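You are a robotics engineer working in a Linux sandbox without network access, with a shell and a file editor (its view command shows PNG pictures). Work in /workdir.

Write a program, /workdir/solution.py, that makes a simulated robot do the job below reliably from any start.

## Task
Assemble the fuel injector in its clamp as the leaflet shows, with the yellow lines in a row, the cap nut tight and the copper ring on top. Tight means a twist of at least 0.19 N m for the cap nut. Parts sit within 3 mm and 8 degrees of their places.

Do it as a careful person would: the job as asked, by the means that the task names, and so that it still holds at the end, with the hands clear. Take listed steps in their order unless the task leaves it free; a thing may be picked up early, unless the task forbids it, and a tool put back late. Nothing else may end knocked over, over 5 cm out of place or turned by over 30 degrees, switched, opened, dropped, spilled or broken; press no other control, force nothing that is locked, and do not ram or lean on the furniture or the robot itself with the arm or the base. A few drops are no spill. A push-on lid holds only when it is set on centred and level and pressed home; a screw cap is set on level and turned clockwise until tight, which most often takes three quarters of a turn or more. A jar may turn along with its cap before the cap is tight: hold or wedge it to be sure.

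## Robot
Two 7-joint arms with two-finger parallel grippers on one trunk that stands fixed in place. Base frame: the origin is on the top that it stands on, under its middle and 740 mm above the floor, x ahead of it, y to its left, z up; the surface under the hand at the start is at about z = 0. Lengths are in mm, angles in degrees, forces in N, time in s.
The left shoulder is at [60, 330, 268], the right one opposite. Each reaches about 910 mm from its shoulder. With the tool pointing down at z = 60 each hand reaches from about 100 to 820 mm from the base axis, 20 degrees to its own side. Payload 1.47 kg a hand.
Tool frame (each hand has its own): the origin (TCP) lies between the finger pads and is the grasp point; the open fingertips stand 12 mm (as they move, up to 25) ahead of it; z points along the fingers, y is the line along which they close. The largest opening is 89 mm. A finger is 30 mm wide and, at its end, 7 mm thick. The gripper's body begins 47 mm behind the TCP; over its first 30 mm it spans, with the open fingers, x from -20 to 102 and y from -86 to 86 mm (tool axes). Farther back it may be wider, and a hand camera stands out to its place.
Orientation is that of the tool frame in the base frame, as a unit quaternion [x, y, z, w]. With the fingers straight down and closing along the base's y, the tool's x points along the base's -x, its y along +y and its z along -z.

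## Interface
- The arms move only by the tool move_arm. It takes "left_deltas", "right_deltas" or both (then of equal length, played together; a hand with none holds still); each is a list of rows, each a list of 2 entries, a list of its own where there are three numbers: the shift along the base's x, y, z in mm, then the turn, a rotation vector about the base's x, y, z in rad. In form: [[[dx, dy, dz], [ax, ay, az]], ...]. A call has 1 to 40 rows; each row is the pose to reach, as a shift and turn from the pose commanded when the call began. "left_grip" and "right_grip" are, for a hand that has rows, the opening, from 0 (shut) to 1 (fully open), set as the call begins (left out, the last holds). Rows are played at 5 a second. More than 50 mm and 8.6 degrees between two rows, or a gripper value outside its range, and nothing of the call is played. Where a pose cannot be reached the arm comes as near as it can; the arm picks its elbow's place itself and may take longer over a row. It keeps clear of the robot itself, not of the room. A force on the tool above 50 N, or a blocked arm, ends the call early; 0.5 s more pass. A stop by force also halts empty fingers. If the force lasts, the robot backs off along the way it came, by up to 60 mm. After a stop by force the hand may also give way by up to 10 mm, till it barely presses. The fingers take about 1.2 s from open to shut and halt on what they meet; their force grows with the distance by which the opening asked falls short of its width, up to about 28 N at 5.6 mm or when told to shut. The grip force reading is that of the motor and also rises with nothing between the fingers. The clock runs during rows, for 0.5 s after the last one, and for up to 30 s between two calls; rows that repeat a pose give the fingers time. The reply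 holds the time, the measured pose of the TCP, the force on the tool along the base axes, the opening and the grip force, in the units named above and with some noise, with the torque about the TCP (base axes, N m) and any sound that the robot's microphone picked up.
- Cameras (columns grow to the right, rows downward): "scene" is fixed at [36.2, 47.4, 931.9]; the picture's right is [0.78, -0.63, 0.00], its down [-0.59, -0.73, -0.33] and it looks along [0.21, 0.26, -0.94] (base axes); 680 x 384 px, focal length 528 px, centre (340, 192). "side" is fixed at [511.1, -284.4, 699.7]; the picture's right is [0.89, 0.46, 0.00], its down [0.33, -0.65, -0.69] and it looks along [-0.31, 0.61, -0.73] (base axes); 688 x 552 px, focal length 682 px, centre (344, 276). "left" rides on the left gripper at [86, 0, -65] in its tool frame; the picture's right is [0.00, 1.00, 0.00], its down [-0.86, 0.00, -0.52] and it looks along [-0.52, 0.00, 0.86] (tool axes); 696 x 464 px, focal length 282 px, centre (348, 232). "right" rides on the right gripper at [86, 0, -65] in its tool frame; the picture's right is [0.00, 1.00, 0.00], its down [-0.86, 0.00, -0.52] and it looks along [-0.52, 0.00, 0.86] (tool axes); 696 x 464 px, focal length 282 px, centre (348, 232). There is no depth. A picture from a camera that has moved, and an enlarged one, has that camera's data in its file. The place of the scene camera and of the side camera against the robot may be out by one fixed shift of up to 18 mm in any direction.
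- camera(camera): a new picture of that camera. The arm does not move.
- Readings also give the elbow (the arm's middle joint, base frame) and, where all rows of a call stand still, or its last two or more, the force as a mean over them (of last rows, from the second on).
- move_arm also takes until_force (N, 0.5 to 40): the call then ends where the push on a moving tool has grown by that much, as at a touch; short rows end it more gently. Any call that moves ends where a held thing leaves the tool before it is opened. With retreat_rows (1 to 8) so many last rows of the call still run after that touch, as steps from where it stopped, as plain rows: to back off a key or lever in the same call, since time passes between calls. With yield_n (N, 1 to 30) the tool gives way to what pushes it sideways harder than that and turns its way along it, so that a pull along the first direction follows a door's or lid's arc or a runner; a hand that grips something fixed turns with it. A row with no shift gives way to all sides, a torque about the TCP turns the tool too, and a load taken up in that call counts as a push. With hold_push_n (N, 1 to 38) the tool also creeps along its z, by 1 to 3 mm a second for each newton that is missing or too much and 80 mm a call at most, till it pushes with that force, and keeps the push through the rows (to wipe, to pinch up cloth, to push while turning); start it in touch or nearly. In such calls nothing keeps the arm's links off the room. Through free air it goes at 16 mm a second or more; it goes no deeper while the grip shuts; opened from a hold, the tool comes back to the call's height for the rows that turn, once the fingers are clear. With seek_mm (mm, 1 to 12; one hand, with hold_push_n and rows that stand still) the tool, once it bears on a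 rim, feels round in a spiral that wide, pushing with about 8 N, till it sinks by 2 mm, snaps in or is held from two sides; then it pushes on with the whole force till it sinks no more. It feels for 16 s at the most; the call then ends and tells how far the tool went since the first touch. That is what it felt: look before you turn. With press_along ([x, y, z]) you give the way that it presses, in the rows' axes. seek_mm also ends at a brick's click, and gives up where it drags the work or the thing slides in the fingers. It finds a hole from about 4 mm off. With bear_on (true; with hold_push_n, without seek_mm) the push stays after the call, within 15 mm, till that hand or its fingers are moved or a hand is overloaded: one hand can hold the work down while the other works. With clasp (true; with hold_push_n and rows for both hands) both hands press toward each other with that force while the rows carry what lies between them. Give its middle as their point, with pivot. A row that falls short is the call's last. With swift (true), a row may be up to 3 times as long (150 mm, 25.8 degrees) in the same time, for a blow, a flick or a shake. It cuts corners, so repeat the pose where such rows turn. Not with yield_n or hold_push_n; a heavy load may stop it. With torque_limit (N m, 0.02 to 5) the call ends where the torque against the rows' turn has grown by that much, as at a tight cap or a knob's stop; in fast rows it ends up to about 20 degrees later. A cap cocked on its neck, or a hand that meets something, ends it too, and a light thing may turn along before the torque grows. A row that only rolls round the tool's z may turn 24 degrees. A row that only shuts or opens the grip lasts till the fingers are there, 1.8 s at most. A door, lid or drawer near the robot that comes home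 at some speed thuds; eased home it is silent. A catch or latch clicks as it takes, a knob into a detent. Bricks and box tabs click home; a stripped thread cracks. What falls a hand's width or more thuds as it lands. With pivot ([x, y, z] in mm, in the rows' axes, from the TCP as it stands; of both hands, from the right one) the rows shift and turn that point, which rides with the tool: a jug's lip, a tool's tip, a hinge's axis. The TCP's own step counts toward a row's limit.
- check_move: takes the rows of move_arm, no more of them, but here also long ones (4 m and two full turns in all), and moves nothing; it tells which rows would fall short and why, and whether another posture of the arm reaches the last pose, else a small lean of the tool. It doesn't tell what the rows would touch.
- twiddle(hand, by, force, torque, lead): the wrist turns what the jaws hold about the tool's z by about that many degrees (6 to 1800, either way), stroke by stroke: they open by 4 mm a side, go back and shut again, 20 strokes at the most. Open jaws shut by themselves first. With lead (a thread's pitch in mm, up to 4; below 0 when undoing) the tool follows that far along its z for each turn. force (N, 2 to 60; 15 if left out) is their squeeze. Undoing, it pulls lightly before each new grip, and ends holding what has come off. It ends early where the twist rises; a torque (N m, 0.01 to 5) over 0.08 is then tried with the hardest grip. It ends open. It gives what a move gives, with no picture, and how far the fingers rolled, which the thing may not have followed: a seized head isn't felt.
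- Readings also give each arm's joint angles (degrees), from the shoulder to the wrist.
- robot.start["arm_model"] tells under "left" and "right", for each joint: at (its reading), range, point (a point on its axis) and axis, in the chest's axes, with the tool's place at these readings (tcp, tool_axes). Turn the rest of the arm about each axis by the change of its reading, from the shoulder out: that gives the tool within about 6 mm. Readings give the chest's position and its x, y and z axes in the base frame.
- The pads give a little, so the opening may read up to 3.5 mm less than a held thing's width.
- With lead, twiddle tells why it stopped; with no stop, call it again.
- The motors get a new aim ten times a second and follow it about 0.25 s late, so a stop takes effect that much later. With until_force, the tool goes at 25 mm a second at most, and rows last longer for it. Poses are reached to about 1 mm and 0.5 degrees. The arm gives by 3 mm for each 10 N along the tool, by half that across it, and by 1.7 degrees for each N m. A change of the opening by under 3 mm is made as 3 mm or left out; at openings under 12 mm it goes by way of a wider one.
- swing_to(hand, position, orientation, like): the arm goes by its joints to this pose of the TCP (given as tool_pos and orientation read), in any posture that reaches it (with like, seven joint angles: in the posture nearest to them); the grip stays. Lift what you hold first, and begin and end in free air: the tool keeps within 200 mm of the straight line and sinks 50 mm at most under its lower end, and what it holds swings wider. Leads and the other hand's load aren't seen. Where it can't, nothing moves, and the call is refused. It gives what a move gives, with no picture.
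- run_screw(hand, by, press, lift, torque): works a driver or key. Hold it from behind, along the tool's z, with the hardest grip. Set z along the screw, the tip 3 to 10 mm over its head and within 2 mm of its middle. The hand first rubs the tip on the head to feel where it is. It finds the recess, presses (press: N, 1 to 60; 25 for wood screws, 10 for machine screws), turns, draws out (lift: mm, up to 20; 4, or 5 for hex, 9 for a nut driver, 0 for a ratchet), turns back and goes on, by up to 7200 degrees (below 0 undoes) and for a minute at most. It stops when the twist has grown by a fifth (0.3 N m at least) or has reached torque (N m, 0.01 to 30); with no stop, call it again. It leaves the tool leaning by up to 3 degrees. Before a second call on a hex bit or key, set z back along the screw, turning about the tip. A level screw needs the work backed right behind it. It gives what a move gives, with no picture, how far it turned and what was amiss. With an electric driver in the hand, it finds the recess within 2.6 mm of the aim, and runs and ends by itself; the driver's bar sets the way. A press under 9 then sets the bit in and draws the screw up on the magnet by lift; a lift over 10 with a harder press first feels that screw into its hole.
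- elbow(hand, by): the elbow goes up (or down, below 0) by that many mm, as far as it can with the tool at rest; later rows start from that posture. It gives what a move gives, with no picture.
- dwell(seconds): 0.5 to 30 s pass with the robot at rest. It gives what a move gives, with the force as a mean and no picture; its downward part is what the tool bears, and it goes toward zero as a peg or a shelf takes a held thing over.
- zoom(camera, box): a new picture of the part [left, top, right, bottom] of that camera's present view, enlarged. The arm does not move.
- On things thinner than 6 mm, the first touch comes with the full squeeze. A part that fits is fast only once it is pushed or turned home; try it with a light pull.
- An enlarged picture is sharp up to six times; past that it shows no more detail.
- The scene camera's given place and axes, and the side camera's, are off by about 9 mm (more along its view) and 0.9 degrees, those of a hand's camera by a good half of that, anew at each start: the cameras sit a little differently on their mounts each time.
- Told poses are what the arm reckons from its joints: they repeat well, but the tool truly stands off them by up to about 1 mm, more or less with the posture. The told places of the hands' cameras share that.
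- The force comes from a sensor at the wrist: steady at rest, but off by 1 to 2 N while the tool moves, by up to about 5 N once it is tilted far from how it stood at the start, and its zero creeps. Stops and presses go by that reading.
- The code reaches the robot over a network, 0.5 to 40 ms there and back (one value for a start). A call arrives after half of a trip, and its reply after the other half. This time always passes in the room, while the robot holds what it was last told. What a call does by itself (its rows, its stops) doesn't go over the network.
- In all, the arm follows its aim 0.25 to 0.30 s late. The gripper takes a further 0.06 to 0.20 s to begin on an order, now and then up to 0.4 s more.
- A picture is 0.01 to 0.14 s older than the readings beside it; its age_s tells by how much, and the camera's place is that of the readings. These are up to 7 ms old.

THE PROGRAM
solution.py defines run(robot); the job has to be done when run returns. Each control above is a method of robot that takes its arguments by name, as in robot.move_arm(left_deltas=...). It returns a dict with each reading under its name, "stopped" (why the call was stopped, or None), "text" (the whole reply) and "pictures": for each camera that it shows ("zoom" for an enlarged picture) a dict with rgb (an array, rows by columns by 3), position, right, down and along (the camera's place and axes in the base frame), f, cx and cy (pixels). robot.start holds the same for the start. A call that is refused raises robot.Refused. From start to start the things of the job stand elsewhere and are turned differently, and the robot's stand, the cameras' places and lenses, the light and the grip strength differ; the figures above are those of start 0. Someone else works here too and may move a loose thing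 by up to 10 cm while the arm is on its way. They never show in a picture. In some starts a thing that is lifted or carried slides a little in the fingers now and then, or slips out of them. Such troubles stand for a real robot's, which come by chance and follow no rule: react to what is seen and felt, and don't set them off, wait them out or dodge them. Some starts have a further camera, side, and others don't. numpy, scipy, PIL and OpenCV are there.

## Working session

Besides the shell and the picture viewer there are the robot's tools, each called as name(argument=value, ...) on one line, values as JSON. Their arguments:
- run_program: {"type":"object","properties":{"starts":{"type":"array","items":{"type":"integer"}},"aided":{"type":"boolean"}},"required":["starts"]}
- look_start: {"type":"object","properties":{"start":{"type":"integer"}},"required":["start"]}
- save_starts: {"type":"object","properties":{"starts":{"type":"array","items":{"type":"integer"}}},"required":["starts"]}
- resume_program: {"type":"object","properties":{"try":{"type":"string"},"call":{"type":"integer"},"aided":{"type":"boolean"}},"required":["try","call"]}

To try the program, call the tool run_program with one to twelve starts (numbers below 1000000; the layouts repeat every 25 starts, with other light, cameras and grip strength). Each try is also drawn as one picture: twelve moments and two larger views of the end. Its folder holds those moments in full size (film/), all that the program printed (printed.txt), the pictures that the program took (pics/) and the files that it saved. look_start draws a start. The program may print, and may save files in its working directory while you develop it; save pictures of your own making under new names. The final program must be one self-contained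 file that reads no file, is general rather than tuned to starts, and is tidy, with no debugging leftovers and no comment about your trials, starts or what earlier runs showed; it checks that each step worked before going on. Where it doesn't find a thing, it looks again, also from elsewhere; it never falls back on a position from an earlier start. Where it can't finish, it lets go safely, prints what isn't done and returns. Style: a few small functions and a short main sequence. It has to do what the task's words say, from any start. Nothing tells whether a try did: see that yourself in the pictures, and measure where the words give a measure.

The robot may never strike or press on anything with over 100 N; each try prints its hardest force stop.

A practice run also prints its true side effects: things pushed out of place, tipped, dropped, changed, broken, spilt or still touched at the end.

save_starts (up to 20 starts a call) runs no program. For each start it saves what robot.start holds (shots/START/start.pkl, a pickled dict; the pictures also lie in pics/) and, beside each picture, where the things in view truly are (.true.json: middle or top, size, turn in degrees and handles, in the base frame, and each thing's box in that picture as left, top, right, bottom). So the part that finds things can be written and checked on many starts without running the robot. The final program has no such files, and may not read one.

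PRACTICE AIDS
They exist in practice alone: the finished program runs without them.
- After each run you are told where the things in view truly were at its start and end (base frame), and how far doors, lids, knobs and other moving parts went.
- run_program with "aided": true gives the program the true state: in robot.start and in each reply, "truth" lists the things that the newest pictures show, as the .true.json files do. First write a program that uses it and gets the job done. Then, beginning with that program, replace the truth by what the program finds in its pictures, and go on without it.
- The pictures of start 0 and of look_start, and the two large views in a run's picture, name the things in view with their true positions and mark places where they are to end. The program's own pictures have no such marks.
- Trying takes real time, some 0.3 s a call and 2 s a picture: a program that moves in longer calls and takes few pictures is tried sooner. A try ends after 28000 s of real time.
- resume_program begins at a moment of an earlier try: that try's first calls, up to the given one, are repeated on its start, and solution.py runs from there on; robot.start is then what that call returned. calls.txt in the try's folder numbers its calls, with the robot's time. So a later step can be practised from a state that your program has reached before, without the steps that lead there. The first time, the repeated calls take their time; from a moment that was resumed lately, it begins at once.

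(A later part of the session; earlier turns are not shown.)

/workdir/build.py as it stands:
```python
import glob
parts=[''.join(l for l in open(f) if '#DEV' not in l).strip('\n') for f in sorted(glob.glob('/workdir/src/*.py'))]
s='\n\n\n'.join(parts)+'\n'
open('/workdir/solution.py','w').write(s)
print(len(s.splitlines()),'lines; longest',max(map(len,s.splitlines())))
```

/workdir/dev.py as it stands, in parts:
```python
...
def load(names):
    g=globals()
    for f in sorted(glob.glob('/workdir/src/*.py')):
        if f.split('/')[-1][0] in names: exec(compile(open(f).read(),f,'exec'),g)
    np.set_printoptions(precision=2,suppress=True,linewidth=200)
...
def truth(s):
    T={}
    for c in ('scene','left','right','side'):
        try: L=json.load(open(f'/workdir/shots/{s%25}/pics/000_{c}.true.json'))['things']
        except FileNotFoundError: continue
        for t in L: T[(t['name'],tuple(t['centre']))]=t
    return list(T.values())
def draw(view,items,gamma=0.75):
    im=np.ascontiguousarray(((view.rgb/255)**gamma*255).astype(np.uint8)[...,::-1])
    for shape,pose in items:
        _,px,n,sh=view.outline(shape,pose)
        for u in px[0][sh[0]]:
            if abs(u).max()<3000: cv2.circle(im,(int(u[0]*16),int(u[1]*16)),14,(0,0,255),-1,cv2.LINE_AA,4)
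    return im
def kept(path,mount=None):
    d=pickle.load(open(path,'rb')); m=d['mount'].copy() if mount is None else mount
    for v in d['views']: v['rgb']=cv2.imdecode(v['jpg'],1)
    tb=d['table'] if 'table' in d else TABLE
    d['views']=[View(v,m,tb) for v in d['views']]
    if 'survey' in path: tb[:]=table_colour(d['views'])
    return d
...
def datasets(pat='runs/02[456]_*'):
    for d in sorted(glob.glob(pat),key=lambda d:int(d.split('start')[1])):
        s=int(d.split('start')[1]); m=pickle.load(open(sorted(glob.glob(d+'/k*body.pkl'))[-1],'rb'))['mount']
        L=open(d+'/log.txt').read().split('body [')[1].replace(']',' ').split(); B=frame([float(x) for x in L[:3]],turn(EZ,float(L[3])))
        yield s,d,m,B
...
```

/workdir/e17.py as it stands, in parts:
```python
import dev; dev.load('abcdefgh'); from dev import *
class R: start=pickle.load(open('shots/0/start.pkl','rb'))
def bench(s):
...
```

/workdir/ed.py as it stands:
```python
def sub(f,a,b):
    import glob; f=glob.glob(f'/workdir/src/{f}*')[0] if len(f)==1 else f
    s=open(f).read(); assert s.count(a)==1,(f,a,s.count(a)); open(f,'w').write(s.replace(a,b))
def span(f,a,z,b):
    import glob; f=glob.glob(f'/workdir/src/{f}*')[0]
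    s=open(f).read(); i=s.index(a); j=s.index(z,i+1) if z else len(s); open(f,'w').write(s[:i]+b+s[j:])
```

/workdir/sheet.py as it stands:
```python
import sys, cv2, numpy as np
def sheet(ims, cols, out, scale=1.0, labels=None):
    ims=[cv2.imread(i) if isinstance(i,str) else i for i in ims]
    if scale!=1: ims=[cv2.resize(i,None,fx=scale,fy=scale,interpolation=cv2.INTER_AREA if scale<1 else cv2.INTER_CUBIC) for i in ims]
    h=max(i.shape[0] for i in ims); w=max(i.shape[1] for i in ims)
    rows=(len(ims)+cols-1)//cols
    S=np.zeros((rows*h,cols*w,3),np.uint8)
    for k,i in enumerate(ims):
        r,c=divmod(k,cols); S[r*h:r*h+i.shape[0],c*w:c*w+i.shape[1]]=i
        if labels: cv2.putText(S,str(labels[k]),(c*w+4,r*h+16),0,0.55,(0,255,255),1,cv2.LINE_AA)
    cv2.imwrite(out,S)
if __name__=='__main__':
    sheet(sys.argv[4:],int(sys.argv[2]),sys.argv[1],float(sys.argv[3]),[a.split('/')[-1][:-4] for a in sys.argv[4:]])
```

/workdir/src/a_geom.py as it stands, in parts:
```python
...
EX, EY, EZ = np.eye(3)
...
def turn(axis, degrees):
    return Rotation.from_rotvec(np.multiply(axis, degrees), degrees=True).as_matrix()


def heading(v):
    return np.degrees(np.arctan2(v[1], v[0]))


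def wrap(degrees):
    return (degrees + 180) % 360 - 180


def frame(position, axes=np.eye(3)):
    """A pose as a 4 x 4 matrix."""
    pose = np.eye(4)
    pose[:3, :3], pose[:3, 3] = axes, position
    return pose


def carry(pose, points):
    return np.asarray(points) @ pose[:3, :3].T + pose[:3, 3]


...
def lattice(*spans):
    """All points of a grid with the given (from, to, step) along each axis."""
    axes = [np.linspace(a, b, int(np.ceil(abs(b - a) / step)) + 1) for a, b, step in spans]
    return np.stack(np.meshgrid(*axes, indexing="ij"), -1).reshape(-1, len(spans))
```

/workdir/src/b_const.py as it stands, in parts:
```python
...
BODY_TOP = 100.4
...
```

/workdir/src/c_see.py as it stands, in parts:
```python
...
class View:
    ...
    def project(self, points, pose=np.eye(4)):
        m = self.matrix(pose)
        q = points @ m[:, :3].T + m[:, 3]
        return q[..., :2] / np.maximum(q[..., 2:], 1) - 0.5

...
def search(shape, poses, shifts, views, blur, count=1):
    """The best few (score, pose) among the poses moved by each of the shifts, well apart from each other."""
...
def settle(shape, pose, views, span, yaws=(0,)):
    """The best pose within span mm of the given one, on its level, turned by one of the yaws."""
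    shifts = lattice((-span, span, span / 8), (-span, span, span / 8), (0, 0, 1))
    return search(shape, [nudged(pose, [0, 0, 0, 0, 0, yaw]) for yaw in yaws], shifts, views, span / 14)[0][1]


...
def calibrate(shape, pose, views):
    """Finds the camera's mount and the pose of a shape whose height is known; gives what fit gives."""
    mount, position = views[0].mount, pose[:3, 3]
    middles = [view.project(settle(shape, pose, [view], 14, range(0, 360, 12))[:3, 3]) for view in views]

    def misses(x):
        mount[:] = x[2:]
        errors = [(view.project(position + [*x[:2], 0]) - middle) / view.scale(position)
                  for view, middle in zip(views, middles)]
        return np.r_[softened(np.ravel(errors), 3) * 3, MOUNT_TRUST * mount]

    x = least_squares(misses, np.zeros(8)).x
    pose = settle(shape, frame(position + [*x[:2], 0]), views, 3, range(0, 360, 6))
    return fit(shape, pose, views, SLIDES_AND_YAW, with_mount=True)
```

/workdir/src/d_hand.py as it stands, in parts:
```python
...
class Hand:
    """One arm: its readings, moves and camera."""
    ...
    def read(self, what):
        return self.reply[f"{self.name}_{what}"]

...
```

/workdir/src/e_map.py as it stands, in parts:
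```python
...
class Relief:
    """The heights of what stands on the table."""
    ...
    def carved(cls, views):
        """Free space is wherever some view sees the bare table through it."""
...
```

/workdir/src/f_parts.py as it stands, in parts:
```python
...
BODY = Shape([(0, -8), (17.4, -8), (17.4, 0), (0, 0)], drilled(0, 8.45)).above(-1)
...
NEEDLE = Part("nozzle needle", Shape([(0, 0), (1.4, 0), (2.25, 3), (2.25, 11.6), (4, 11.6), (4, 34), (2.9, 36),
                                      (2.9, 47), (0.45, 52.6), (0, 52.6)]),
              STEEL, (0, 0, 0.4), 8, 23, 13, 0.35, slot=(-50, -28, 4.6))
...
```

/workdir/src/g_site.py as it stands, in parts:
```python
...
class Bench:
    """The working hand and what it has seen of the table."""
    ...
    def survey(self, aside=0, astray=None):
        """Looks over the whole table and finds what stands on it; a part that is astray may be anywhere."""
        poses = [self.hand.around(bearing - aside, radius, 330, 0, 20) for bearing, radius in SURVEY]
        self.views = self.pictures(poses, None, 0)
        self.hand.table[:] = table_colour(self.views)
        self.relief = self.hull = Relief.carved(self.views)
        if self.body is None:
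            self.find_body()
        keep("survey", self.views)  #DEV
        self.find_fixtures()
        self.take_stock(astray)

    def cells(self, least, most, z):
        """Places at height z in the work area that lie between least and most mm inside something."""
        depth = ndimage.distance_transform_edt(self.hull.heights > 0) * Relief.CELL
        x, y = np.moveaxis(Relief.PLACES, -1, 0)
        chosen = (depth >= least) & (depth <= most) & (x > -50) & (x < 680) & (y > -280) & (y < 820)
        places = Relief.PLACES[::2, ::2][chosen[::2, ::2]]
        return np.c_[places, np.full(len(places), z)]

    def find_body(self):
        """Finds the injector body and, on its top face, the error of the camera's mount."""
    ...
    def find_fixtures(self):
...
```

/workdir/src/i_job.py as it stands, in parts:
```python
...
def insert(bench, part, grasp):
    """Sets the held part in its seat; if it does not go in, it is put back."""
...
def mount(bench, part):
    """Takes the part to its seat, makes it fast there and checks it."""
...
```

run_program(starts=[53,57,58,61,59,60,72,73], aided=true)

```text
start 53: the program ran to its end; ended at 763 s after 513 calls; force stops 0; side effects: none; picture: runs/037_start53/film.png
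truly, at the start (base frame, mm): spacer sleeve middle [160.0, 461.0, 7.0], turned 106.0 degrees; spring middle [301.0, 700.0, 8.0], turned 112.0 degrees; thrust piece middle [285.0, 409.0, 10.0], turned -94.0 degrees; dowel pin middle [220.0, 605.0, 19.0], turned -79.0 degrees; dowel pin middle [229.0, 556.0, 19.0], turned -79.0 degrees; stop disc middle [52.0, 523.0, 6.0], turned -162.0 degrees; nozzle needle middle [211.0, 654.0, 31.0], turned -79.0 degrees; nozzle middle [24.0, 418.0, 30.0], turned 137.0 degrees; copper ring middle [173.0, 135.0, 18.0], turned -83.0 degrees; cap nut middle [294.0, 241.0, 22.0], turned -153.0 degrees; corroded disc middle [366.0, -47.0, 37.0], turned -86.0 degrees; valve bonnet middle [254.0, -14.0, 23.0], turned -86.0 degrees; parts holder middle [248.0, 610.0, 14.0], turned -79.0 degrees; new disc middle [252.0, -149.0, 37.0], turned -86.0 degrees; valve leaflet middle [546.0, -306.0, 133.0], turned -86.0 degrees; ring peg middle [173.0, 135.0, 11.0], turned -83.0 degrees
truly, at the end (base frame, mm): spacer sleeve middle [209.0, 394.0, 51.0], turned 19.0 degrees; thrust piece middle [208.0, 395.0, 90.0], turned -85.0 degrees; dowel pin middle [203.0, 406.0, 105.0], turned -136.0 degrees; dowel pin middle [205.0, 382.0, 105.0], turned -138.0 degrees; stop disc middle [209.0, 394.0, 106.0], turned -86.0 degrees; nozzle needle middle [208.0, 394.0, 127.0], turned -123.0 degrees; nozzle middle [209.0, 394.0, 142.0], turned -85.0 degrees; copper ring middle [208.0, 393.0, 144.0], turned -4.0 degrees; cap nut middle [208.0, 394.0, 112.0], turned -25.0 degrees; injector leaflet middle [458.0, 435.0, 133.0], turned -87.0 degrees; parts holder middle [248.0, 610.0, 14.0], turned -79.0 degrees; scrap tray middle [286.0, -528.0, 15.0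], turned -86.0 degrees; valve leaflet middle [546.0, -306.0, 133.0], turned -86.0 degrees; ring peg middle [173.0, 135.0, 11.0], turned -83.0 degrees; new disc middle [252.0, -149.0, 37.0], turned -86.0 degrees
The injector is assembled and its cap nut is tight.

start 57: the program ran to its end; ended at 1145 s after 825 calls; force stops 0; side effects: none; picture: runs/037_start57/film.png
truly, at the start (base frame, mm): spacer sleeve middle [268.0, 526.0, 8.0], turned -75.0 degrees; spring middle [127.0, 520.0, 16.0], turned -101.0 degrees; thrust piece middle [255.0, 651.0, 10.0], turned -27.0 degrees; dowel pin middle [173.0, 533.0, 19.0], turned -76.0 degrees; dowel pin middle [185.0, 484.0, 19.0], turned -76.0 degrees; stop disc middle [164.0, 254.0, 6.0], turned 133.0 degrees; nozzle needle middle [161.0, 581.0, 31.0], turned -76.0 degrees; nozzle middle [321.0, 471.0, 30.0], turned 84.0 degrees; copper ring middle [94.0, 223.0, 18.0], turned -42.0 degrees; cap nut middle [430.0, 200.0, 22.0], turned -20.0 degrees; valve bonnet middle [359.0, -24.0, 23.0], turned -76.0 degrees; corroded disc middle [475.0, -37.0, 37.0], turned -76.0 degrees; new disc middle [381.0, -158.0, 37.0], turned -76.0 degrees; parts holder middle [200.0, 539.0, 14.0], turned -76.0 degrees
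truly, at the end (base frame, mm): spacer sleeve middle [241.0, 370.0, 51.0], turned -88.0 degrees; spring middle [242.0, 369.0, 73.0], turned -121.0 degrees; thrust piece middle [242.0, 369.0, 90.0], turned -70.0 degrees; dowel pin middle [235.0, 380.0, 105.0], turned -123.0 degrees; dowel pin middle [241.0, 357.0, 105.0], turned -107.0 degrees; nozzle needle middle [242.0, 370.0, 127.0], turned -152.0 degrees; nozzle middle [243.0, 369.0, 142.0], turned -76.0 degrees; copper ring middle [249.0, 302.0, 9.0], turned -30.0 degrees; cap nut middle [242.0, 369.0, 112.0], turned -67.0 degrees; ring peg middle [95.0, 224.0, 11.0], turned -42.0 degrees; parts holder middle [200.0, 540.0, 14.0], turned -76.0 degrees; injector leaflet middle [461.0, 537.0, 133.0], turned -73.0 degrees; valve bonnet middle [359.0, -24.0, 23.0], turned -76.0 degrees; scrap tray middle [481.0, -524.0, 15.0], turned -76.0 degrees; new disc middle [381.0, -158.0, 37.0], turned -76.0 degrees; corroded disc middle [475.0, -37.0, 37.0], turned -76.0 degrees
The nozzle: it would not go in.
The copper ring: it slipped out of the fingers.
The copper ring: it was not found.
The copper ring: it was not found.
The copper ring: it was not found.
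The copper ring: it was not found.
The copper ring: it was not found.
Not mounted: copper ring

start 58: the program ran to its end; ended at 822 s after 574 calls; force stops 0; side effects: none; picture: runs/037_start58/film.png
truly, at the start (base frame, mm): spacer sleeve middle [256.0, 577.0, 8.0], turned 24.0 degrees; spring middle [256.0, 361.0, 16.0], turned -98.0 degrees; thrust piece middle [376.0, 314.0, 10.0], turned 115.0 degrees; dowel pin middle [288.0, 441.0, 19.0], turned -87.0 degrees; stop disc middle [330.0, 88.0, 6.0], turned -49.0 degrees; nozzle needle middle [283.0, 541.0, 31.0], turned -87.0 degrees; nozzle middle [274.0, 153.0, 30.0], turned -61.0 degrees; copper ring middle [189.0, 44.0, 18.0], turned -80.0 degrees; cap nut middle [163.0, 279.0, 22.0], turned -85.0 degrees; valve leaflet middle [494.0, -471.0, 133.0], turned -98.0 degrees; parts holder middle [314.0, 492.0, 14.0], turned -87.0 degrees; injector leaflet middle [506.0, 308.0, 133.0], turned -97.0 degrees; corroded disc middle [370.0, -180.0, 37.0], turned -98.0 degrees; valve bonnet middle [267.0, -125.0, 23.0], turned -98.0 degrees
truly, at the end (base frame, mm): spring middle [304.0, 283.0, 73.0], turned -78.0 degrees; thrust piece middle [304.0, 283.0, 90.0], turned 48.0 degrees; dowel pin middle [298.0, 273.0, 105.0], turned -126.0 degrees; stop disc middle [304.0, 284.0, 106.0], turned -98.0 degrees; nozzle needle middle [304.0, 284.0, 127.0], turned -140.0 degrees; nozzle middle [304.0, 284.0, 142.0], turned -99.0 degrees; copper ring middle [304.0, 283.0, 144.0], turned -28.0 degrees; cap nut middle [304.0, 283.0, 112.0], turned 54.0 degrees; injector leaflet middle [506.0, 308.0, 133.0], turned -97.0 degrees; valve leaflet middle [494.0, -471.0, 133.0], turned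 -98.0 degrees; parts holder middle [314.0, 492.0, 14.0], turned -87.0 degrees; new disc middle [238.0, -258.0, 37.0], turned -98.0 degrees; ring peg middle [189.0, 44.0, 11.0], turned -80.0 degrees; corroded disc middle [370.0, -180.0, 37.0], turned -98.0 degrees; scrap tray middle [194.0, -635.0, 15.0], turned -98.0 degrees; valve bonnet middle [267.0, -125.0, 23.0], turned -98.0 degrees
The cap nut: it would not go in.
The injector is assembled and its cap nut is tight.

start 61: the program ran to its end; ended at 700 s after 492 calls; force stops 0; side effects: none; picture: runs/037_start61/film.png
truly, at the start (base frame, mm): spacer sleeve middle [311.0, 250.0, 17.0], turned 70.0 degrees; spring middle [322.0, 355.0, 16.0], turned -29.0 degrees; thrust piece middle [186.0, 300.0, 10.0], turned 111.0 degrees; dowel pin middle [416.0, 494.0, 19.0], turned -101.0 degrees; dowel pin middle [406.0, 445.0, 19.0], turned -101.0 degrees; stop disc middle [291.0, 4.0, 6.0], turned 34.0 degrees; nozzle needle middle [426.0, 543.0, 31.0], turned -101.0 degrees; nozzle middle [380.0, 144.0, 30.0], turned 104.0 degrees; copper ring middle [185.0, 178.0, 18.0], turned -105.0 degrees; cap nut middle [436.0, -46.0, 22.0], turned -34.0 degrees; parts holder middle [443.0, 488.0, 14.0], turned -101.0 degrees; valve bonnet middle [292.0, -129.0, 23.0], turned -103.0 degrees; injector leaflet middle [598.0, 247.0, 133.0], turned -105.0 degrees; corroded disc middle [391.0, -193.0, 37.0], turned -103.0 degrees; ring peg middle [185.0, 178.0, 11.0], turned -105.0 degrees
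truly, at the end (base frame, mm): spacer sleeve middle [364.0, 275.0, 51.0], turned -107.0 degrees; spring middle [365.0, 275.0, 73.0], turned -153.0 degrees; thrust piece middle [364.0, 275.0, 90.0], turned 95.0 degrees; dowel pin middle [362.0, 287.0, 105.0], turned -143.0 degrees; dowel pin middle [357.0, 264.0, 105.0], turned -130.0 degrees; stop disc middle [364.0, 275.0, 106.0], turned -102.0 degrees; nozzle needle middle [364.0, 275.0, 127.0], turned -144.0 degrees; nozzle middle [364.0, 275.0, 142.0], turned -103.0 degrees; copper ring middle [364.0, 274.0, 144.0], turned -72.0 degrees; cap nut middle [364.0, 275.0, 112.0], turned -51.0 degrees; injector leaflet middle [598.0, 247.0, 133.0], turned -105.0 degrees; valve leaflet middle [490.0, -493.0, 133.0], turned -103.0 degrees; ring peg middle [185.0, 178.0, 11.0], turned -105.0 degrees; new disc middle [252.0, -259.0, 37.0], turned -103.0 degrees; parts holder middle [443.0, 488.0, 14.0], turned -101.0 degrees; corroded disc middle [391.0, -193.0, 37.0], turned -103.0 degrees
The injector is assembled and its cap nut is tight.

start 59: the program ran to its end; ended at 753 s after 536 calls; force stops 0; side effects: none; picture: runs/037_start59/film.png
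truly, at the start (base frame, mm): spacer sleeve middle [351.0, 423.0, 23.0], turned -97.0 degrees; spring middle [395.0, 352.0, 16.0], turned 79.0 degrees; thrust piece middle [239.0, 329.0, 10.0], turned 114.0 degrees; dowel pin middle [302.0, 457.0, 19.0], turned -78.0 degrees; dowel pin middle [313.0, 408.0, 19.0], turned -78.0 degrees; stop disc middle [130.0, 147.0, 6.0], turned -94.0 degrees; nozzle needle middle [291.0, 506.0, 31.0], turned -78.0 degrees; nozzle middle [276.0, 89.0, 30.0], turned 147.0 degrees; copper ring middle [109.0, 74.0, 18.0], turned -97.0 degrees; cap nut middle [210.0, 180.0, 22.0], turned 18.0 degrees; valve bonnet middle [327.0, -166.0, 23.0], turned -86.0 degrees; ring peg middle [109.0, 74.0, 11.0], turned -97.0 degrees; corroded disc middle [439.0, -197.0, 37.0], turned -86.0 degrees
truly, at the end (base frame, mm): spacer sleeve middle [276.0, 241.0, 51.0], turned -107.0 degrees; spring middle [275.0, 241.0, 73.0], turned 77.0 degrees; thrust piece middle [275.0, 242.0, 90.0], turned 46.0 degrees; dowel pin middle [270.0, 253.0, 105.0], turned -103.0 degrees; dowel pin middle [272.0, 229.0, 105.0], turned -89.0 degrees; stop disc middle [275.0, 241.0, 106.0], turned -86.0 degrees; nozzle needle middle [275.0, 241.0, 127.0], turned -133.0 degrees; nozzle middle [275.0, 241.0, 142.0], turned -84.0 degrees; copper ring middle [275.0, 242.0, 144.0], turned -33.0 degrees; cap nut middle [275.0, 241.0, 112.0], turned -9.0 degrees; new disc middle [327.0, -301.0, 37.0], turned -86.0 degrees; injector leaflet middle [556.0, 320.0, 133.0], turned -86.0 degrees; parts holder middle [330.0, 463.0, 14.0], turned -78.0 degrees; ring peg middle [109.0, 74.0, 11.0], turned -97.0 degrees; valve bonnet middle [327.0, -166.0, 23.0], turned -86.0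 degrees; corroded disc middle [439.0, -197.0, 37.0], turned -86.0 degrees
The stop disc: it is no longer where it was.
The injector is assembled and its cap nut is tight.

start 60: the program ran to its end; ended at 660 s after 459 calls; force stops 0; side effects: none; picture: runs/037_start60/film.png
truly, at the start (base frame, mm): spacer sleeve middle [300.0, 600.0, 7.0], turned 48.0 degrees; spring middle [154.0, 629.0, 16.0], turned 63.0 degrees; thrust piece middle [344.0, 416.0, 10.0], turned 145.0 degrees; dowel pin middle [89.0, 537.0, 19.0], turned -89.0 degrees; dowel pin middle [90.0, 487.0, 19.0], turned -89.0 degrees; stop disc middle [309.0, 195.0, 6.0], turned 143.0 degrees; nozzle needle middle [88.0, 587.0, 31.0], turned -89.0 degrees; nozzle middle [226.0, 508.0, 30.0], turned 93.0 degrees; copper ring middle [98.0, 194.0, 18.0], turned -64.0 degrees; cap nut middle [269.0, 278.0, 22.0], turned 105.0 degrees; corroded disc middle [429.0, -70.0, 37.0], turned -82.0 degrees; valve bonnet middle [315.0, -45.0, 23.0], turned -82.0 degrees; new disc middle [323.0, -180.0, 37.0], turned -82.0 degrees; parts holder middle [117.0, 538.0, 14.0], turned -89.0 degrees; valve leaflet middle [627.0, -316.0, 133.0], turned -82.0 degrees
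truly, at the end (base frame, mm): spacer sleeve middle [241.0, 359.0, 51.0], turned 12.0 degrees; spring middle [242.0, 359.0, 73.0], turned -5.0 degrees; thrust piece middle [242.0, 359.0, 90.0], turned 110.0 degrees; stop disc middle [242.0, 359.0, 106.0], turned -83.0 degrees; nozzle needle middle [242.0, 359.0, 127.0], turned -171.0 degrees; nozzle middle [242.0, 359.0, 142.0], turned -83.0 degrees; copper ring middle [241.0, 359.0, 144.0], turned 21.0 degrees; cap nut middle [241.0, 359.0, 112.0], turned 151.0 degrees; injector leaflet middle [501.0, 416.0, 133.0], turned -82.0 degrees; parts holder middle [117.0, 538.0, 14.0], turned -89.0 degrees; ring peg middle [98.0, 194.0, 11.0], turned -64.0 degrees; scrap tray middle [382.0, -555.0, 15.0], turned -82.0 degrees; new disc middle [323.0, -180.0, 37.0], turned -82.0 degrees; valve leaflet middle [627.0, -316.0, 133.0], turned -82.0 degrees
The injector is assembled and its cap nut is tight.

start 72: the program ran to its end; ended at 1197 s after 880 calls; force stops 0; side effects: none; picture: runs/037_start72/film.png
truly, at the start (base frame, mm): spacer sleeve middle [363.0, 455.0, 7.0], turned -161.0 degrees; spring middle [176.0, 433.0, 16.0], turned 6.0 degrees; thrust piece middle [344.0, 586.0, 10.0], turned 33.0 degrees; dowel pin middle [274.0, 451.0, 19.0], turned -92.0 degrees; dowel pin middle [273.0, 401.0, 19.0], turned -92.0 degrees; stop disc middle [296.0, 180.0, 6.0], turned 63.0 degrees; nozzle needle middle [276.0, 501.0, 31.0], turned -92.0 degrees; nozzle middle [410.0, 31.0, 30.0], turned 146.0 degrees; copper ring middle [379.0, 193.0, 18.0], turned -115.0 degrees; cap nut middle [191.0, 270.0, 22.0], turned 128.0 degrees; corroded disc middle [468.0, -145.0, 37.0], turned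 -84.0 degrees; valve bonnet middle [355.0, -117.0, 23.0], turned -84.0 degrees; ring peg middle [379.0, 193.0, 11.0], turned -115.0 degrees; injector leaflet middle [543.0, 307.0, 133.0], turned -79.0 degrees; new disc middle [359.0, -252.0, 37.0], turned -84.0 degrees
truly, at the end (base frame, mm): spacer sleeve middle [292.0, 288.0, 51.0], turned -169.0 degrees; spring middle [292.0, 289.0, 73.0], turned -37.0 degrees; thrust piece middle [292.0, 288.0, 90.0], turned -20.0 degrees; stop disc middle [292.0, 289.0, 106.0], turned -83.0 degrees; nozzle needle middle [292.0, 289.0, 127.0], turned -146.0 degrees; nozzle middle [292.0, 289.0, 142.0], turned -85.0 degrees; copper ring middle [293.0, 288.0, 144.0], turned -94.0 degrees; cap nut middle [292.0, 289.0, 112.0], turned -137.0 degrees; ring peg middle [379.0, 193.0, 11.0], turned -115.0 degrees; parts holder middle [302.0, 450.0, 14.0], turned -92.0 degrees; injector leaflet middle [548.0, 309.0, 133.0], turned -78.0 degrees; new disc middle [359.0, -252.0, 37.0], turned -84.0 degrees; scrap tray middle [408.0, -629.0, 15.0], turned -84.0 degrees; valve bonnet middle [355.0, -117.0, 23.0], turned -84.0 degrees; valve leaflet middle [659.0, -397.0, 133.0], turned -84.0 degrees; corroded disc middle [468.0, -145.0, 37.0], turned -84.0 degrees
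The spacer sleeve: the injector body was not found.
The spacer sleeve: the injector body was not found.
The spacer sleeve: the injector body was not found.
The spacer sleeve: the injector body was not found.
The spacer sleeve: the fingers met something on the way down.
The injector is assembled and its cap nut is tight.

start 73: the program ran to its end; ended at 647 s after 450 calls; force stops 0; side effects: none; picture: runs/037_start73/film.png
truly, at the start (base frame, mm): spacer sleeve middle [128.0, 544.0, 7.0], turned 2.0 degrees; spring middle [249.0, 181.0, 16.0], turned 19.0 degrees; thrust piece middle [367.0, 510.0, 10.0], turned 32.0 degrees; dowel pin middle [201.0, 466.0, 19.0], turned -87.0 degrees; stop disc middle [366.0, 156.0, 6.0], turned -86.0 degrees; nozzle needle middle [198.0, 516.0, 31.0], turned -87.0 degrees; nozzle middle [360.0, 408.0, 30.0], turned 43.0 degrees; copper ring middle [172.0, 146.0, 18.0], turned -50.0 degrees; cap nut middle [197.0, 273.0, 22.0], turned -9.0 degrees; valve bonnet middle [345.0, -97.0, 23.0], turned -82.0 degrees; corroded disc middle [460.0, -122.0, 37.0], turned -82.0 degrees; ring peg middle [172.0, 146.0, 11.0], turned -50.0 degrees; new disc middle [354.0, -233.0, 37.0], turned -82.0 degrees
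truly, at the end (base frame, mm): spacer sleeve middle [270.0, 307.0, 51.0], turned -67.0 degrees; spring middle [269.0, 306.0, 73.0], turned 66.0 degrees; thrust piece middle [270.0, 306.0, 90.0], turned -44.0 degrees; stop disc middle [270.0, 306.0, 106.0], turned -82.0 degrees; nozzle needle middle [270.0, 306.0, 127.0], turned -154.0 degrees; nozzle middle [270.0, 306.0, 142.0], turned -83.0 degrees; copper ring middle [269.0, 305.0, 144.0], turned 3.0 degrees; cap nut middle [270.0, 306.0, 112.0], turned -111.0 degrees; parts holder middle [229.0, 468.0, 14.0], turned -87.0 degrees; ring peg middle [172.0, 146.0, 11.0], turned -50.0 degrees; injector leaflet middle [523.0, 419.0, 133.0], turned -82.0 degrees; new disc middle [354.0, -233.0, 37.0], turned -82.0 degrees; scrap tray middle [416.0, -608.0, 15.0], turned -82.0 degrees; valve leaflet middle [659.0, -367.0, 133.0], turned -82.0 degrees; valve bonnet middle [345.0, -97.0, 23.0], turned -82.0 degrees; corroded disc middle [460.0, -122.0, 37.0], turned -82.0 degrees
The injector is assembled and its cap nut is tight.
```

```bash
cd /workdir; X='REFUSED\|^body' ./ev 53 57 58 61 59 60 72 73
```

```text
== 53: 2 2 1 1 1 1 1 1 1 1 real 771.51 513
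body [208.6 393.7 100.4] -176.16 0.97 [ 5.7 5.9 -0.2 -0.1 -0.4 0.2]
 STOP 74 move_arm stopped in row 2 left hand: it sank and bears again or is held from two sides; the commanded pose is now the measured one
 STOP 118 move_arm stopped in row 2 left hand: it sank and bears again or is held from two sides; the commanded pose is now the measured one
 SLID 205 dowel pin [-0.6 -0.2 -3.1] tilt 0 z 130.1
 SLID 206 dowel pin [-0.4 -0.3 -2.2] tilt 0 z 127.9
 SLID 294 dowel pin [-0.1 -0.2 -2.1] tilt -1 z 127.7
== 57: 1 1 1 1 1 1 1 10 1 1 0 0 0 0 0 
body [242. 369.6 100.4] -166.39 0.95 [-5.2 0.9 0.3 0.3 0.3 0.4]
 SLID 193 dowel pin [-0.1 0.1 -3.3] tilt 0 z 128.8
 SLID 243 dowel pin [-0. 0.1 -2.8] tilt -1 z 126.5
 SLID 373 nozzle [-0.8 -0.1 4.8] tilt 0 z 121.4
TROUBLE nozzle it would not go in [ 28.2 296.5 104.5 69.6 -0. -0.2] 26.1 T321 470 30 t0 y97 379
 SLID 528 copper ring [ 97.6 31.1 189.3] tilt 25 z 246.5
 SOUND 528 thud
 STOP 528 swing_to stopped left hand: the held thing left the tool; the commanded pose is now the measured one
TROUBLE copper ring it slipped out of the fingers [ 1.3 185.4 246.5 1. -26.4 -0.3] 0.0 T249 302 9 t25 y-30 528
TROUBLE copper ring it was not found [ -3.5 200.5 181.7 75.2 -0. 0. ] 88.8 T249 302 9 t26 y-30 589
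TROUBLE copper ring it was not found [ -7.8 205.4 133.1 75. -0.1 -0.1] 88.8 T249 302 9 t26 y-30 648
TROUBLE copper ring it was not found [ -7.8 205.4 133.2 75. -0.2 -0. ] 88.8 T249 302 9 t26 y-30 707
TROUBLE copper ring it was not found [ -7.9 205.4 132.8 75. 0.1 0.1] 88.8 T249 302 9 t26 y-30 765
TROUBLE copper ring it was not found [ -7.8 205.5 132.5 75.1 0.1 0.1] 88.8 T249 302 9 t26 y-30 823
== 58: 1 1 1 1 1 1 1 1 10 1 1 real 889.65 574
body [303.9 283.4 100.4] 171.72 0.86 [-3.5 -1.5 -5.3 -0.1 -0.1 0.3]
 SLID 200 dowel pin [ 0.1 0.2 -3.3] tilt 0 z 125.9
 SLID 255 dowel pin [-0.5 -0.5 -3.1] tilt -1 z 126.5
 SLID 406 cap nut [0.4 0.5 2.8] tilt -8 z 56.7
 SLID 407 cap nut [ 1.5 -0.1 4.4] tilt -23 z 87.4
 SLID 408 cap nut [ 0.5 0.2 -0.9] tilt -20 z 92.3
 SLID 409 cap nut [-0.3 0.3 0.5] tilt 19 z 196.3
 SLID 410 cap nut [0. 0.1 0. ] tilt 25 z 293.2
 SLID 422 cap nut [-0.4 -0.2 0.4] tilt 22 z 180.7
 SLID 425 cap nut [-0.2 -0.3 -2.3] tilt 15 z 167.7
 SLID 431 cap nut [-1.1 0.2 -0.7] tilt 10 z 165.4
 SLID 437 cap nut [ 0.2 -0.5 -0.2] tilt 5 z 182.3
 SLID 438 cap nut [ 0. -0.1 -0.6] tilt -4 z 131.5
 SLID 439 cap nut [-0.5 -0.1 0.7] tilt -7 z 127.4
 SLID 440 cap nut [-0.1 -0.5 -1.4] tilt -1 z 78.9
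TROUBLE cap nut it would not go in [-30.5 119.8 111.2 38.2 0.3 30.1] 51.2 T180 284 22 t90 y-78 444
 NOROUTE [ -25. 134. 57. -144. -0. -30.] [ -6. 237. 118. -62. 90. 0.] [ 48. -27. -0. 174. -18. 60. -108.]
== 61: 1 1 1 1 1 1 1 1 1 1 real 683.09 492
body [363.7 274.8 100.4] 167.02 0.92 [ 4.8 -4.5 -6.1 -0.5 0.2 -0.2]
 SLID 186 dowel pin [-0.2 0.2 -2.4] tilt 0 z 127.1
 SLID 235 dowel pin [ 0.6 -0. -2.4] tilt -1 z 129.4
== 59: 1 1 1 1 1 0 1 1 1 1 1 real 786.59 536
body [275.4 241.2 100.4] -175.61 0.87 [ 4.6 3.7 -3.5 -0.1 -0.5 -0.2]
 SLID 181 dowel pin [ 0. 0.1 -2.9] tilt 0 z 128.7
 SLID 182 dowel pin [-0. -0.2 -2.1] tilt 0 z 126.6
 SLID 265 dowel pin [-0.2 -0.5 -3.5] tilt -1 z 125.7
TROUBLE stop disc it is no longer where it was [-69.9 189. 52. 20.7 -8.9 0.2] 47.2 T78 144 6 t0 y-95 298
== 60: 1 1 1 1 1 1 1 1 1 1 real 702.64 459
body [241.5 359.3 100.4] -172.41 0.93 [ 6.7 -2.8 1.8 0.3 0.1 -0.3]
 SLID 190 dowel pin [-0.5 -0. -2.2] tilt -1 z 130.6
 SLID 245 dowel pin [ 0.4 -0.1 -3.1] tilt -1 z 126.8
== 72: 0 1 1 1 1 1 1 1 3 1 1 real 1073.56 880
body [297.6 284.5 100.4] -130.0 0.11 [ 0.4 5.3 0.6 -0.4 0.1 -0. ]
body [295.2 291.5 100.4] -173.93 0.44 [ 2.4 6.5 -3.4 -0.4 0.7 -0. ]
body [497.5 267.1 100.4] -30.74 0.07 [-4. -0.5 0.9 0.1 -0.2 0. ]
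TROUBLE spacer sleeve the injector body was not found [-18.4 441.8 249.8 -40. -0.1 0.1] 88.7 T363 455 7 t0 y-161 88
body [296.7 281.9 100.4] -169.09 0.08 [ 0.4 5.3 1.9 -0.2 0.1 0. ]
body [293. 289.2 100.4] -173.93 0.46 [ 3.3 8.2 -2. -0.7 0.5 0.1]
body [502. 258. 100.4] 26.34 0.1 [ 0.6 -0.1 -0. 0. 0. 0. ]
TROUBLE spacer sleeve the injector body was not found [-18.4 441.9 250.4 -39.9 -0.2 -0.1] 88.7 T363 455 7 t0 y-161 178
body [294.6 297.9 100.4] -174.5 0.23 [ 0.3 3.4 -3.5 -0.3 0.3 -0. ]
body [312. 273.1 100.4] -169.46 0.06 [-7.3 0.9 1.4 0. -0.4 0. ]
body [492.9 348.2 100.4] 146.37 0.11 [ 3.4 2.3 2.1 -0.1 0.2 -0. ]
TROUBLE spacer sleeve the injector body was not found [ -7.9 420.2 250.1 -40. -0.1 0.2] 88.7 T363 455 7 t0 y-161 267
body [298.1 289.4 100.4] -174.14 0.39 [ 5.2 5.1 -4.3 -0.6 0.8 0.1]
body [553.4 134.8 100.4] -108.49 0.07 [-8.6 4. 1. -0.3 -0.5 0. ]
body [509.7 219.7 100.4] 163.81 0.08 [ 4.2 7.6 0.6 -0.5 0.3 0. ]
TROUBLE spacer sleeve the injector body was not found [-22.9 457.5 249.9 -39.9 -0. 0.3] 88.7 T363 455 7 t0 y-161 353
body [292. 288.7 100.4] -173.98 0.96 [ 3.8 9.7 -1.5 -0.6 0.3 -0.1]
TROUBLE spacer sleeve the fingers met something on the way down [ 21.1 334.5 40.9 -51. -0.2 -0.1] 27.2 T363 455 7 t0 y-161 411
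 SLID 584 dowel pin [-0.2 -0.4 -2.4] tilt 0 z 127.0
 SLID 632 dowel pin [-1. 0.2 -2.5] tilt 0 z 128.6
 SLID 634 dowel pin [ 0.4 0.2 -3.7] tilt 0 z 124.9
== 73: 1 1 1 1 1 1 1 1 1 1 real 692.17 448
body [269.6 305.8 100.4] -172.2 0.95 [-0. -2.9 1.4 0.1 0.3 -0.2]
 SLID 184 dowel pin [-1.4 0.1 -2.9] tilt -1 z 129.8
 REFUSED 381 [-44. 463. 152. 101. -8. -38.] [ 57. -2. -0. 142. 106. -7. 3.] [ 77. -2. 3. 152. 154. -64. 4.]
 REFUSED 382 [-48. 485. 209. 58. -18. -39.] [ 33. -2. -0. 131. 55. 52. 1.] [ 64. -2. -7. 142. 106. -7. 2.]
```

```bash
cd /workdir && cat > e33.py <<'E'
import dev; dev.load('abcdefgh'); from dev import *
F=sorted(glob.glob('runs/037_start72/k*_body.pkl')); ims=[];L=[]
for f in (F[0],F[1],F[6],F[-1]):
    for v in kept(f)['views']: ims.append(draw(v,[],0.7)); L.append(f[-13:-4])
sheet(ims,5,'v/a.png',0.42,L)
E
python e33.py; ./lg 200 72 | sed -n 18,30p
```

```text
locate spacer sleeve [363.7 455. 6.5] 1.0 [0.86 0.28 0.35 0.35] T363 455 7 t0 y-161
 hover 0.96 [-0.4 -0.2] [ 21.2 334. 34.1 -51.2 -0. 0. ] [ 1.1 -0. 0. ] 56.43
TROUBLE spacer sleeve the fingers met something on the way down [ 21.1 334.5 40.9 -51. -0.2 -0.1] 27.2 T363 455 7 t0 y-161 411
 set 0.74 [-0.4 -0.2 0. ] [0.2 0.2] T363 455 7 t0 y-161 418
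locate spacer sleeve [363.5 454.9 6.5] 1.0 [0.81 0.33 0.41 0.32] T363 455 7 t0 y-161
 hover 0.94 [-0. 0.1] [ 21.8 336.3 31.5 -21.8 9. 0. ] [1.1 9. 0. ] 29.51
 gripped 16.0 [ 0.2 0. -0. -0. 0.2 -0. ] [0.3 0.4 -0.5] 460
 entry [292.1 288.7 112. ] T292 289 112 t0 y-170 467
 peck [ 0.2 0.1 -0.7] T292 289 103 t0 y-170
 set 2.03 [-0.6 -0.7 0. ] [ 0.4 -0.6] T291 288 51 t0 y-169 474
locate spring [176.5 433.4 15.5] 1.0 [0.79 0.29 0.33 0.21] T176 433 16 t0 y6
 hover 0.55 [0.1 0.2] [ 41.5 152.7 44.4 3.5 -18. 0. ] [ 1.1 -18. 0. ] 15.98
 gripped 15.1 [ 0.3 -0. -0.2 -0. 0. 0. ] [0.3 0.3 -0.1] 492
```

View /workdir/v/a.png

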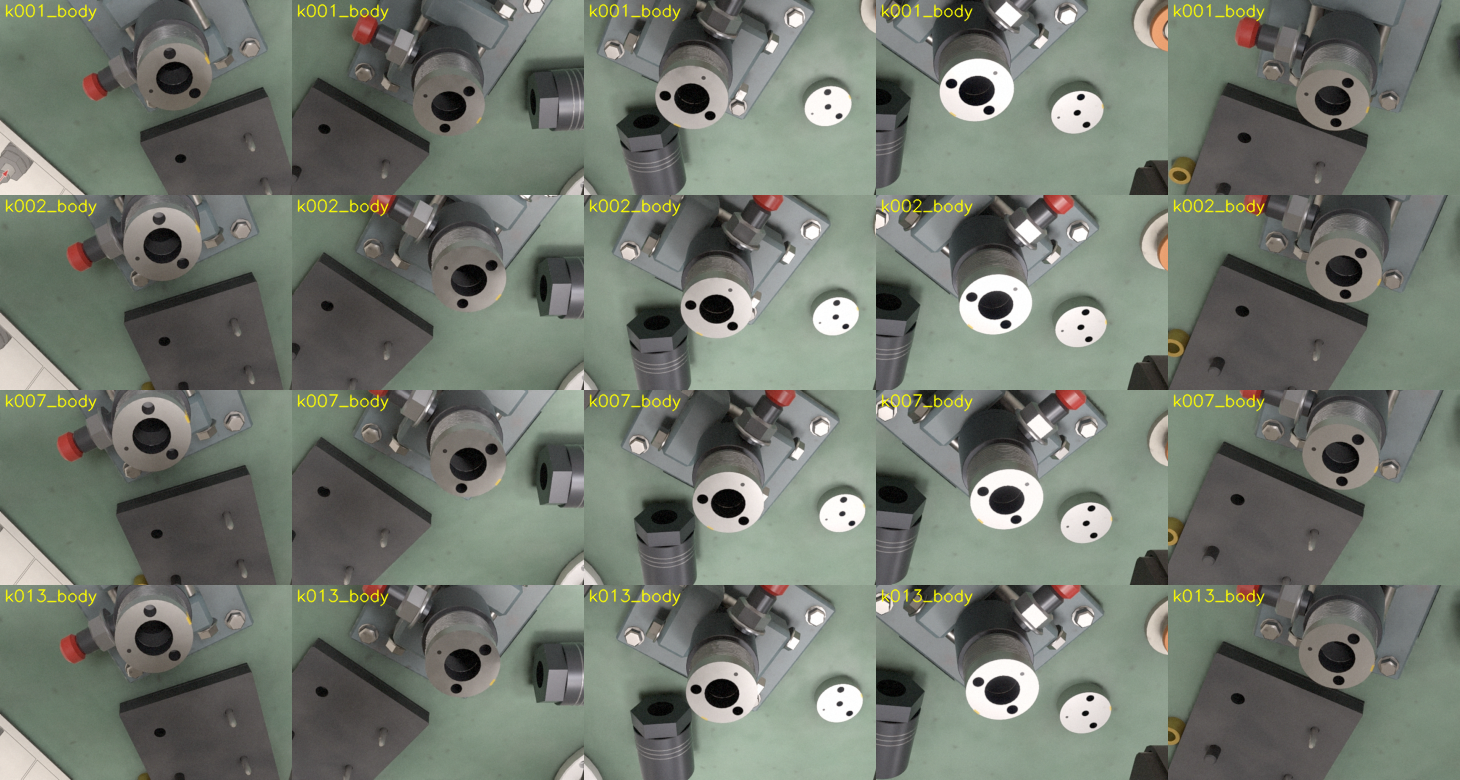

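```bash
cd /workdir && cat > /tmp/p3.py <<'E'
import sys; sys.path.insert(0,'/workdir')
from ed import *
sub('c','''    middles = [view.project(settle(shape, pose, [view], 14, range(0, 360, 12))[:3, 3]) for view in views]
''','''    poses, shifts = [frame(position, turn(EZ, yaw)) for yaw in range(0, 360, 15)], lattice(*[(-36, 36, 1.8)] * 2, (0, 0, 1))
    middles = [view.project(search(shape, poses, shifts, [view], 1)[0][1][:3, 3]) for view in views]
''')
sub('g','''        self.relief = self.hull = Relief.carved(self.views)
        if self.body is None:
            self.find_body()
''','''        if self.body is None:
            self.relief = self.hull = Relief.carved(self.views)
            self.find_body()
        self.hull = Relief.carved(self.views)
''')
E
python /tmp/p3.py; cat > e34.py <<'E'
import dev; dev.load('abcdefgh'); from dev import *
np.set_printoptions(precision=1)
class R: start=pickle.load(open('shots/0/start.pkl','rb'))
for d in sys.argv[1:]:
    s=int(d.split('start')[1]); T={t['name']:t for t in truth(s)}
    L=[l for l in open(d+'/log.txt').read().split('\n') if l.startswith('body [')][-1][6:].replace(']',' ').split(); B=frame([float(x) for x in L[:3]],turn(EZ,float(L[3])))
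    k=kept(sorted(glob.glob(d+'/k*body.pkl'))[0],np.zeros(6)); t0=time.time()
    pose,share=calibrate(BODY,frame(B[:3,3]+[8,-8,0]),k['views']); o='%s cal %.2f %s %s t%.0f'%(d[5:],share,(pose-B)[:2,3],k['views'][0].mount,time.time()-t0)
    for f in sorted(glob.glob(d+'/k*survey.pkl'))[:2]:
        b=Bench(Hand(R,'left')); b.views=kept(f,np.zeros(6))['views']; b.hull=Relief.carved(b.views)
        c=search(BODY,[np.eye(4)],b.cells(25,70,BODY_TOP),b.views,2,3); o+=' | '+' '.join('%.2f@%d'%(sc,np.linalg.norm((p-B)[:2,3])) for sc,p in c)
        b.views=kept(f)['views']; b.hull=Relief.carved(b.views); b.body=B; b.find_fixtures()
        n=T['nozzle needle']['centre']; o+=' holder %s %.1f'%((carry(b.holder,NEEDLE.slot)-n)[:2],wrap(heading(b.holder[:3,0])-T['nozzle needle']['yaw']))
    print(o,flush=True)
E
./par e34.py runs/037* runs/036*
```

```text
037_start57 cal 0.94 [-0. -0.] [-5.2 0.9 0.3 0.3 0.3 0.4] t5 | 0.30@4 0.09@213 0.09@222 holder [1.1 0.3] -0.3 | 0.09@217 0.09@9 0.09@222 holder [1.3 0.4] -0.3
037_start59 cal 0.87 [-0. -0.] [ 4.6 3.7 -3.5 -0.1 -0.5 -0.2] t5 | 0.19@5 0.09@305 0.09@387 holder [ 0.8 -1.5] 0.3 | 0.13@8 0.09@326 0.08@305 holder [ 0.7 -1.5] 0.3
037_start61 cal 0.93 [0. 0.] [ 4.8 -4.5 -6.1 -0.5 0.2 -0.2] t5 | 0.24@10 0.08@211 0.07@226 holder [-1.1 0.1] -0.4
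037_start73 cal 0.96 [0. 0.] [-0. -2.9 1.3 0.1 0.3 -0.2] t5 | 0.33@4 0.09@22 0.09@262 holder [-0.2 -0.1] -0.1
036_start28 cal 0.97 [0. 0.] [ 1.7 -3.1 -3.3 -0.5 -0.4 0.2] t5 | 0.34@0 0.11@216 0.10@184 holder [-0.7 0.1] -0.5
036_start32 cal 0.98 [0. 0.] [ 4.2 1.9 -3.6 -0.7 0.3 -0.2] t5 | 0.13@10 0.09@195 0.09@229 holder [-0.3 -1.1] -0.1
037_start53 cal 0.97 [-0. 0.] [ 5.7 5.9 -0.2 -0.1 -0.4 0.2] t5 | 0.28@5 0.10@223 0.10@192 holder [-2. -0.4] -0.1
037_start58 cal 0.85 [-0. -0.] [-3.5 -1.5 -5.3 -0.1 -0.1 0.3] t5 | 0.32@6 0.08@33 0.08@171 holder [-0.1 -1. ] -0.2 | 0.09@124 0.08@187 0.08@172 holder [-0.2 -0.8] -0.3
037_start60 cal 0.93 [ 0. -0.] [ 6.7 -2.7 1.8 0.3 0.1 -0.3] t5 | 0.23@8 0.09@331 0.09@12 holder [-0. -1.] 0.6
037_start72 cal 0.94 [ 0.2 -0. ] [ 3.4 9.2 -1.8 -0.6 0.4 0.1] t5 | 0.15@15 0.09@16 0.08@216 holder [-0.1 -0.1] 0.2 | 0.14@18 0.09@22 0.07@255 holder [ 0.1 -0.1] 0.1
036_start26 cal 0.96 [-0. 0.] [-6. 2.3 3.3 -0. -0.1 -0.2] t5 | 0.32@6 0.09@207 0.08@206 holder [-0.2 -0.7] 0.3 | 0.09@5 0.08@222 0.08@206 holder [-0. -0.6] 0.4
036_start30 cal 0.98 [ 0. -0.] [-0.3 -5. -7.1 -0.4 -0.4 0.1] t5 | 0.32@3 0.09@175 0.09@191 holder [-0.3 0.2] 0.2
```

```bash
cd /workdir && cat > e35.py <<'E'
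import dev; dev.load('abcdefgh'); from dev import *
np.set_printoptions(precision=1)
class R: start=pickle.load(open('shots/0/start.pkl','rb'))
o=[]
for d in sys.argv[1:]:
    s=int(d.split('start')[1]); F=sorted(glob.glob(d+'/k*survey.pkl'))
    if not F: continue
    L=[l for l in open(d+'/log.txt').read().split('\n') if 'body [' in l][-1].split('body [')[1].replace(']',' ').split(); B=frame([float(x) for x in L[:3]],turn(EZ,float(L[3])))
    m=kept(sorted(glob.glob(d+'/k*body.pkl'))[-1])['mount']; rng=np.random.default_rng(s); a=rng.uniform(0,6.28)
    b=Bench(Hand(R,'left')); b.views=kept(F[0],m+np.r_[11*np.cos(a),11*np.sin(a),rng.normal(0,5),rng.normal(0,.5,3)])['views']; b.hull=Relief.carved(b.views)
    cells=b.cells(8,70,BODY_TOP)
    c=[x for v in b.views for x in search(BODY,[np.eye(4)],cells,[v],1.5,2)]
    sup=sorted([(sum(s2**2 for s2,q in c if np.linalg.norm(q-p)<35)+sc**2,np.linalg.norm((p-B)[:2,3])) for sc,p in c],reverse=True)
    o.append('%d:%d@%d/%d'%(s,100*sup[0][0],sup[0][1],100*max(x for x,e in sup if e>40)))
    if s==72:
        b.views=kept(F[0],np.zeros(6))['views']; b.hull=Relief.carved(b.views); b.views[0].mount[:]=m; b.body=B; b.find_fixtures(); print('72 holder with old hull',b.holder[:2,3],heading(b.holder[:3,0]))
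print(' '.join(o))
E
./par e35.py runs/037* runs/036* runs/026* runs/034*
```

```text
57:48@18/9 59:52@20/22 61:96@13/67 73:72@10/9 28:85@10/37 32:58@10/11 40:88@8/28 42:103@14/32 44:53@12/15 46:53@12/37 48:79@6/7 26:66@4/6 30:92@14/15
72 holder with old hull [538. 254.2] 10.532352320269634
53:85@11/11 58:62@19/10 60:81@9/12 72:51@12/12 26:60@5/9 30:95@14/36 39:77@12/58 41:98@11/5 43:66@14/12 45:66@7/16 47:68@7/8 49:74@13/42 28:90@11/36 32:65@12/12
```

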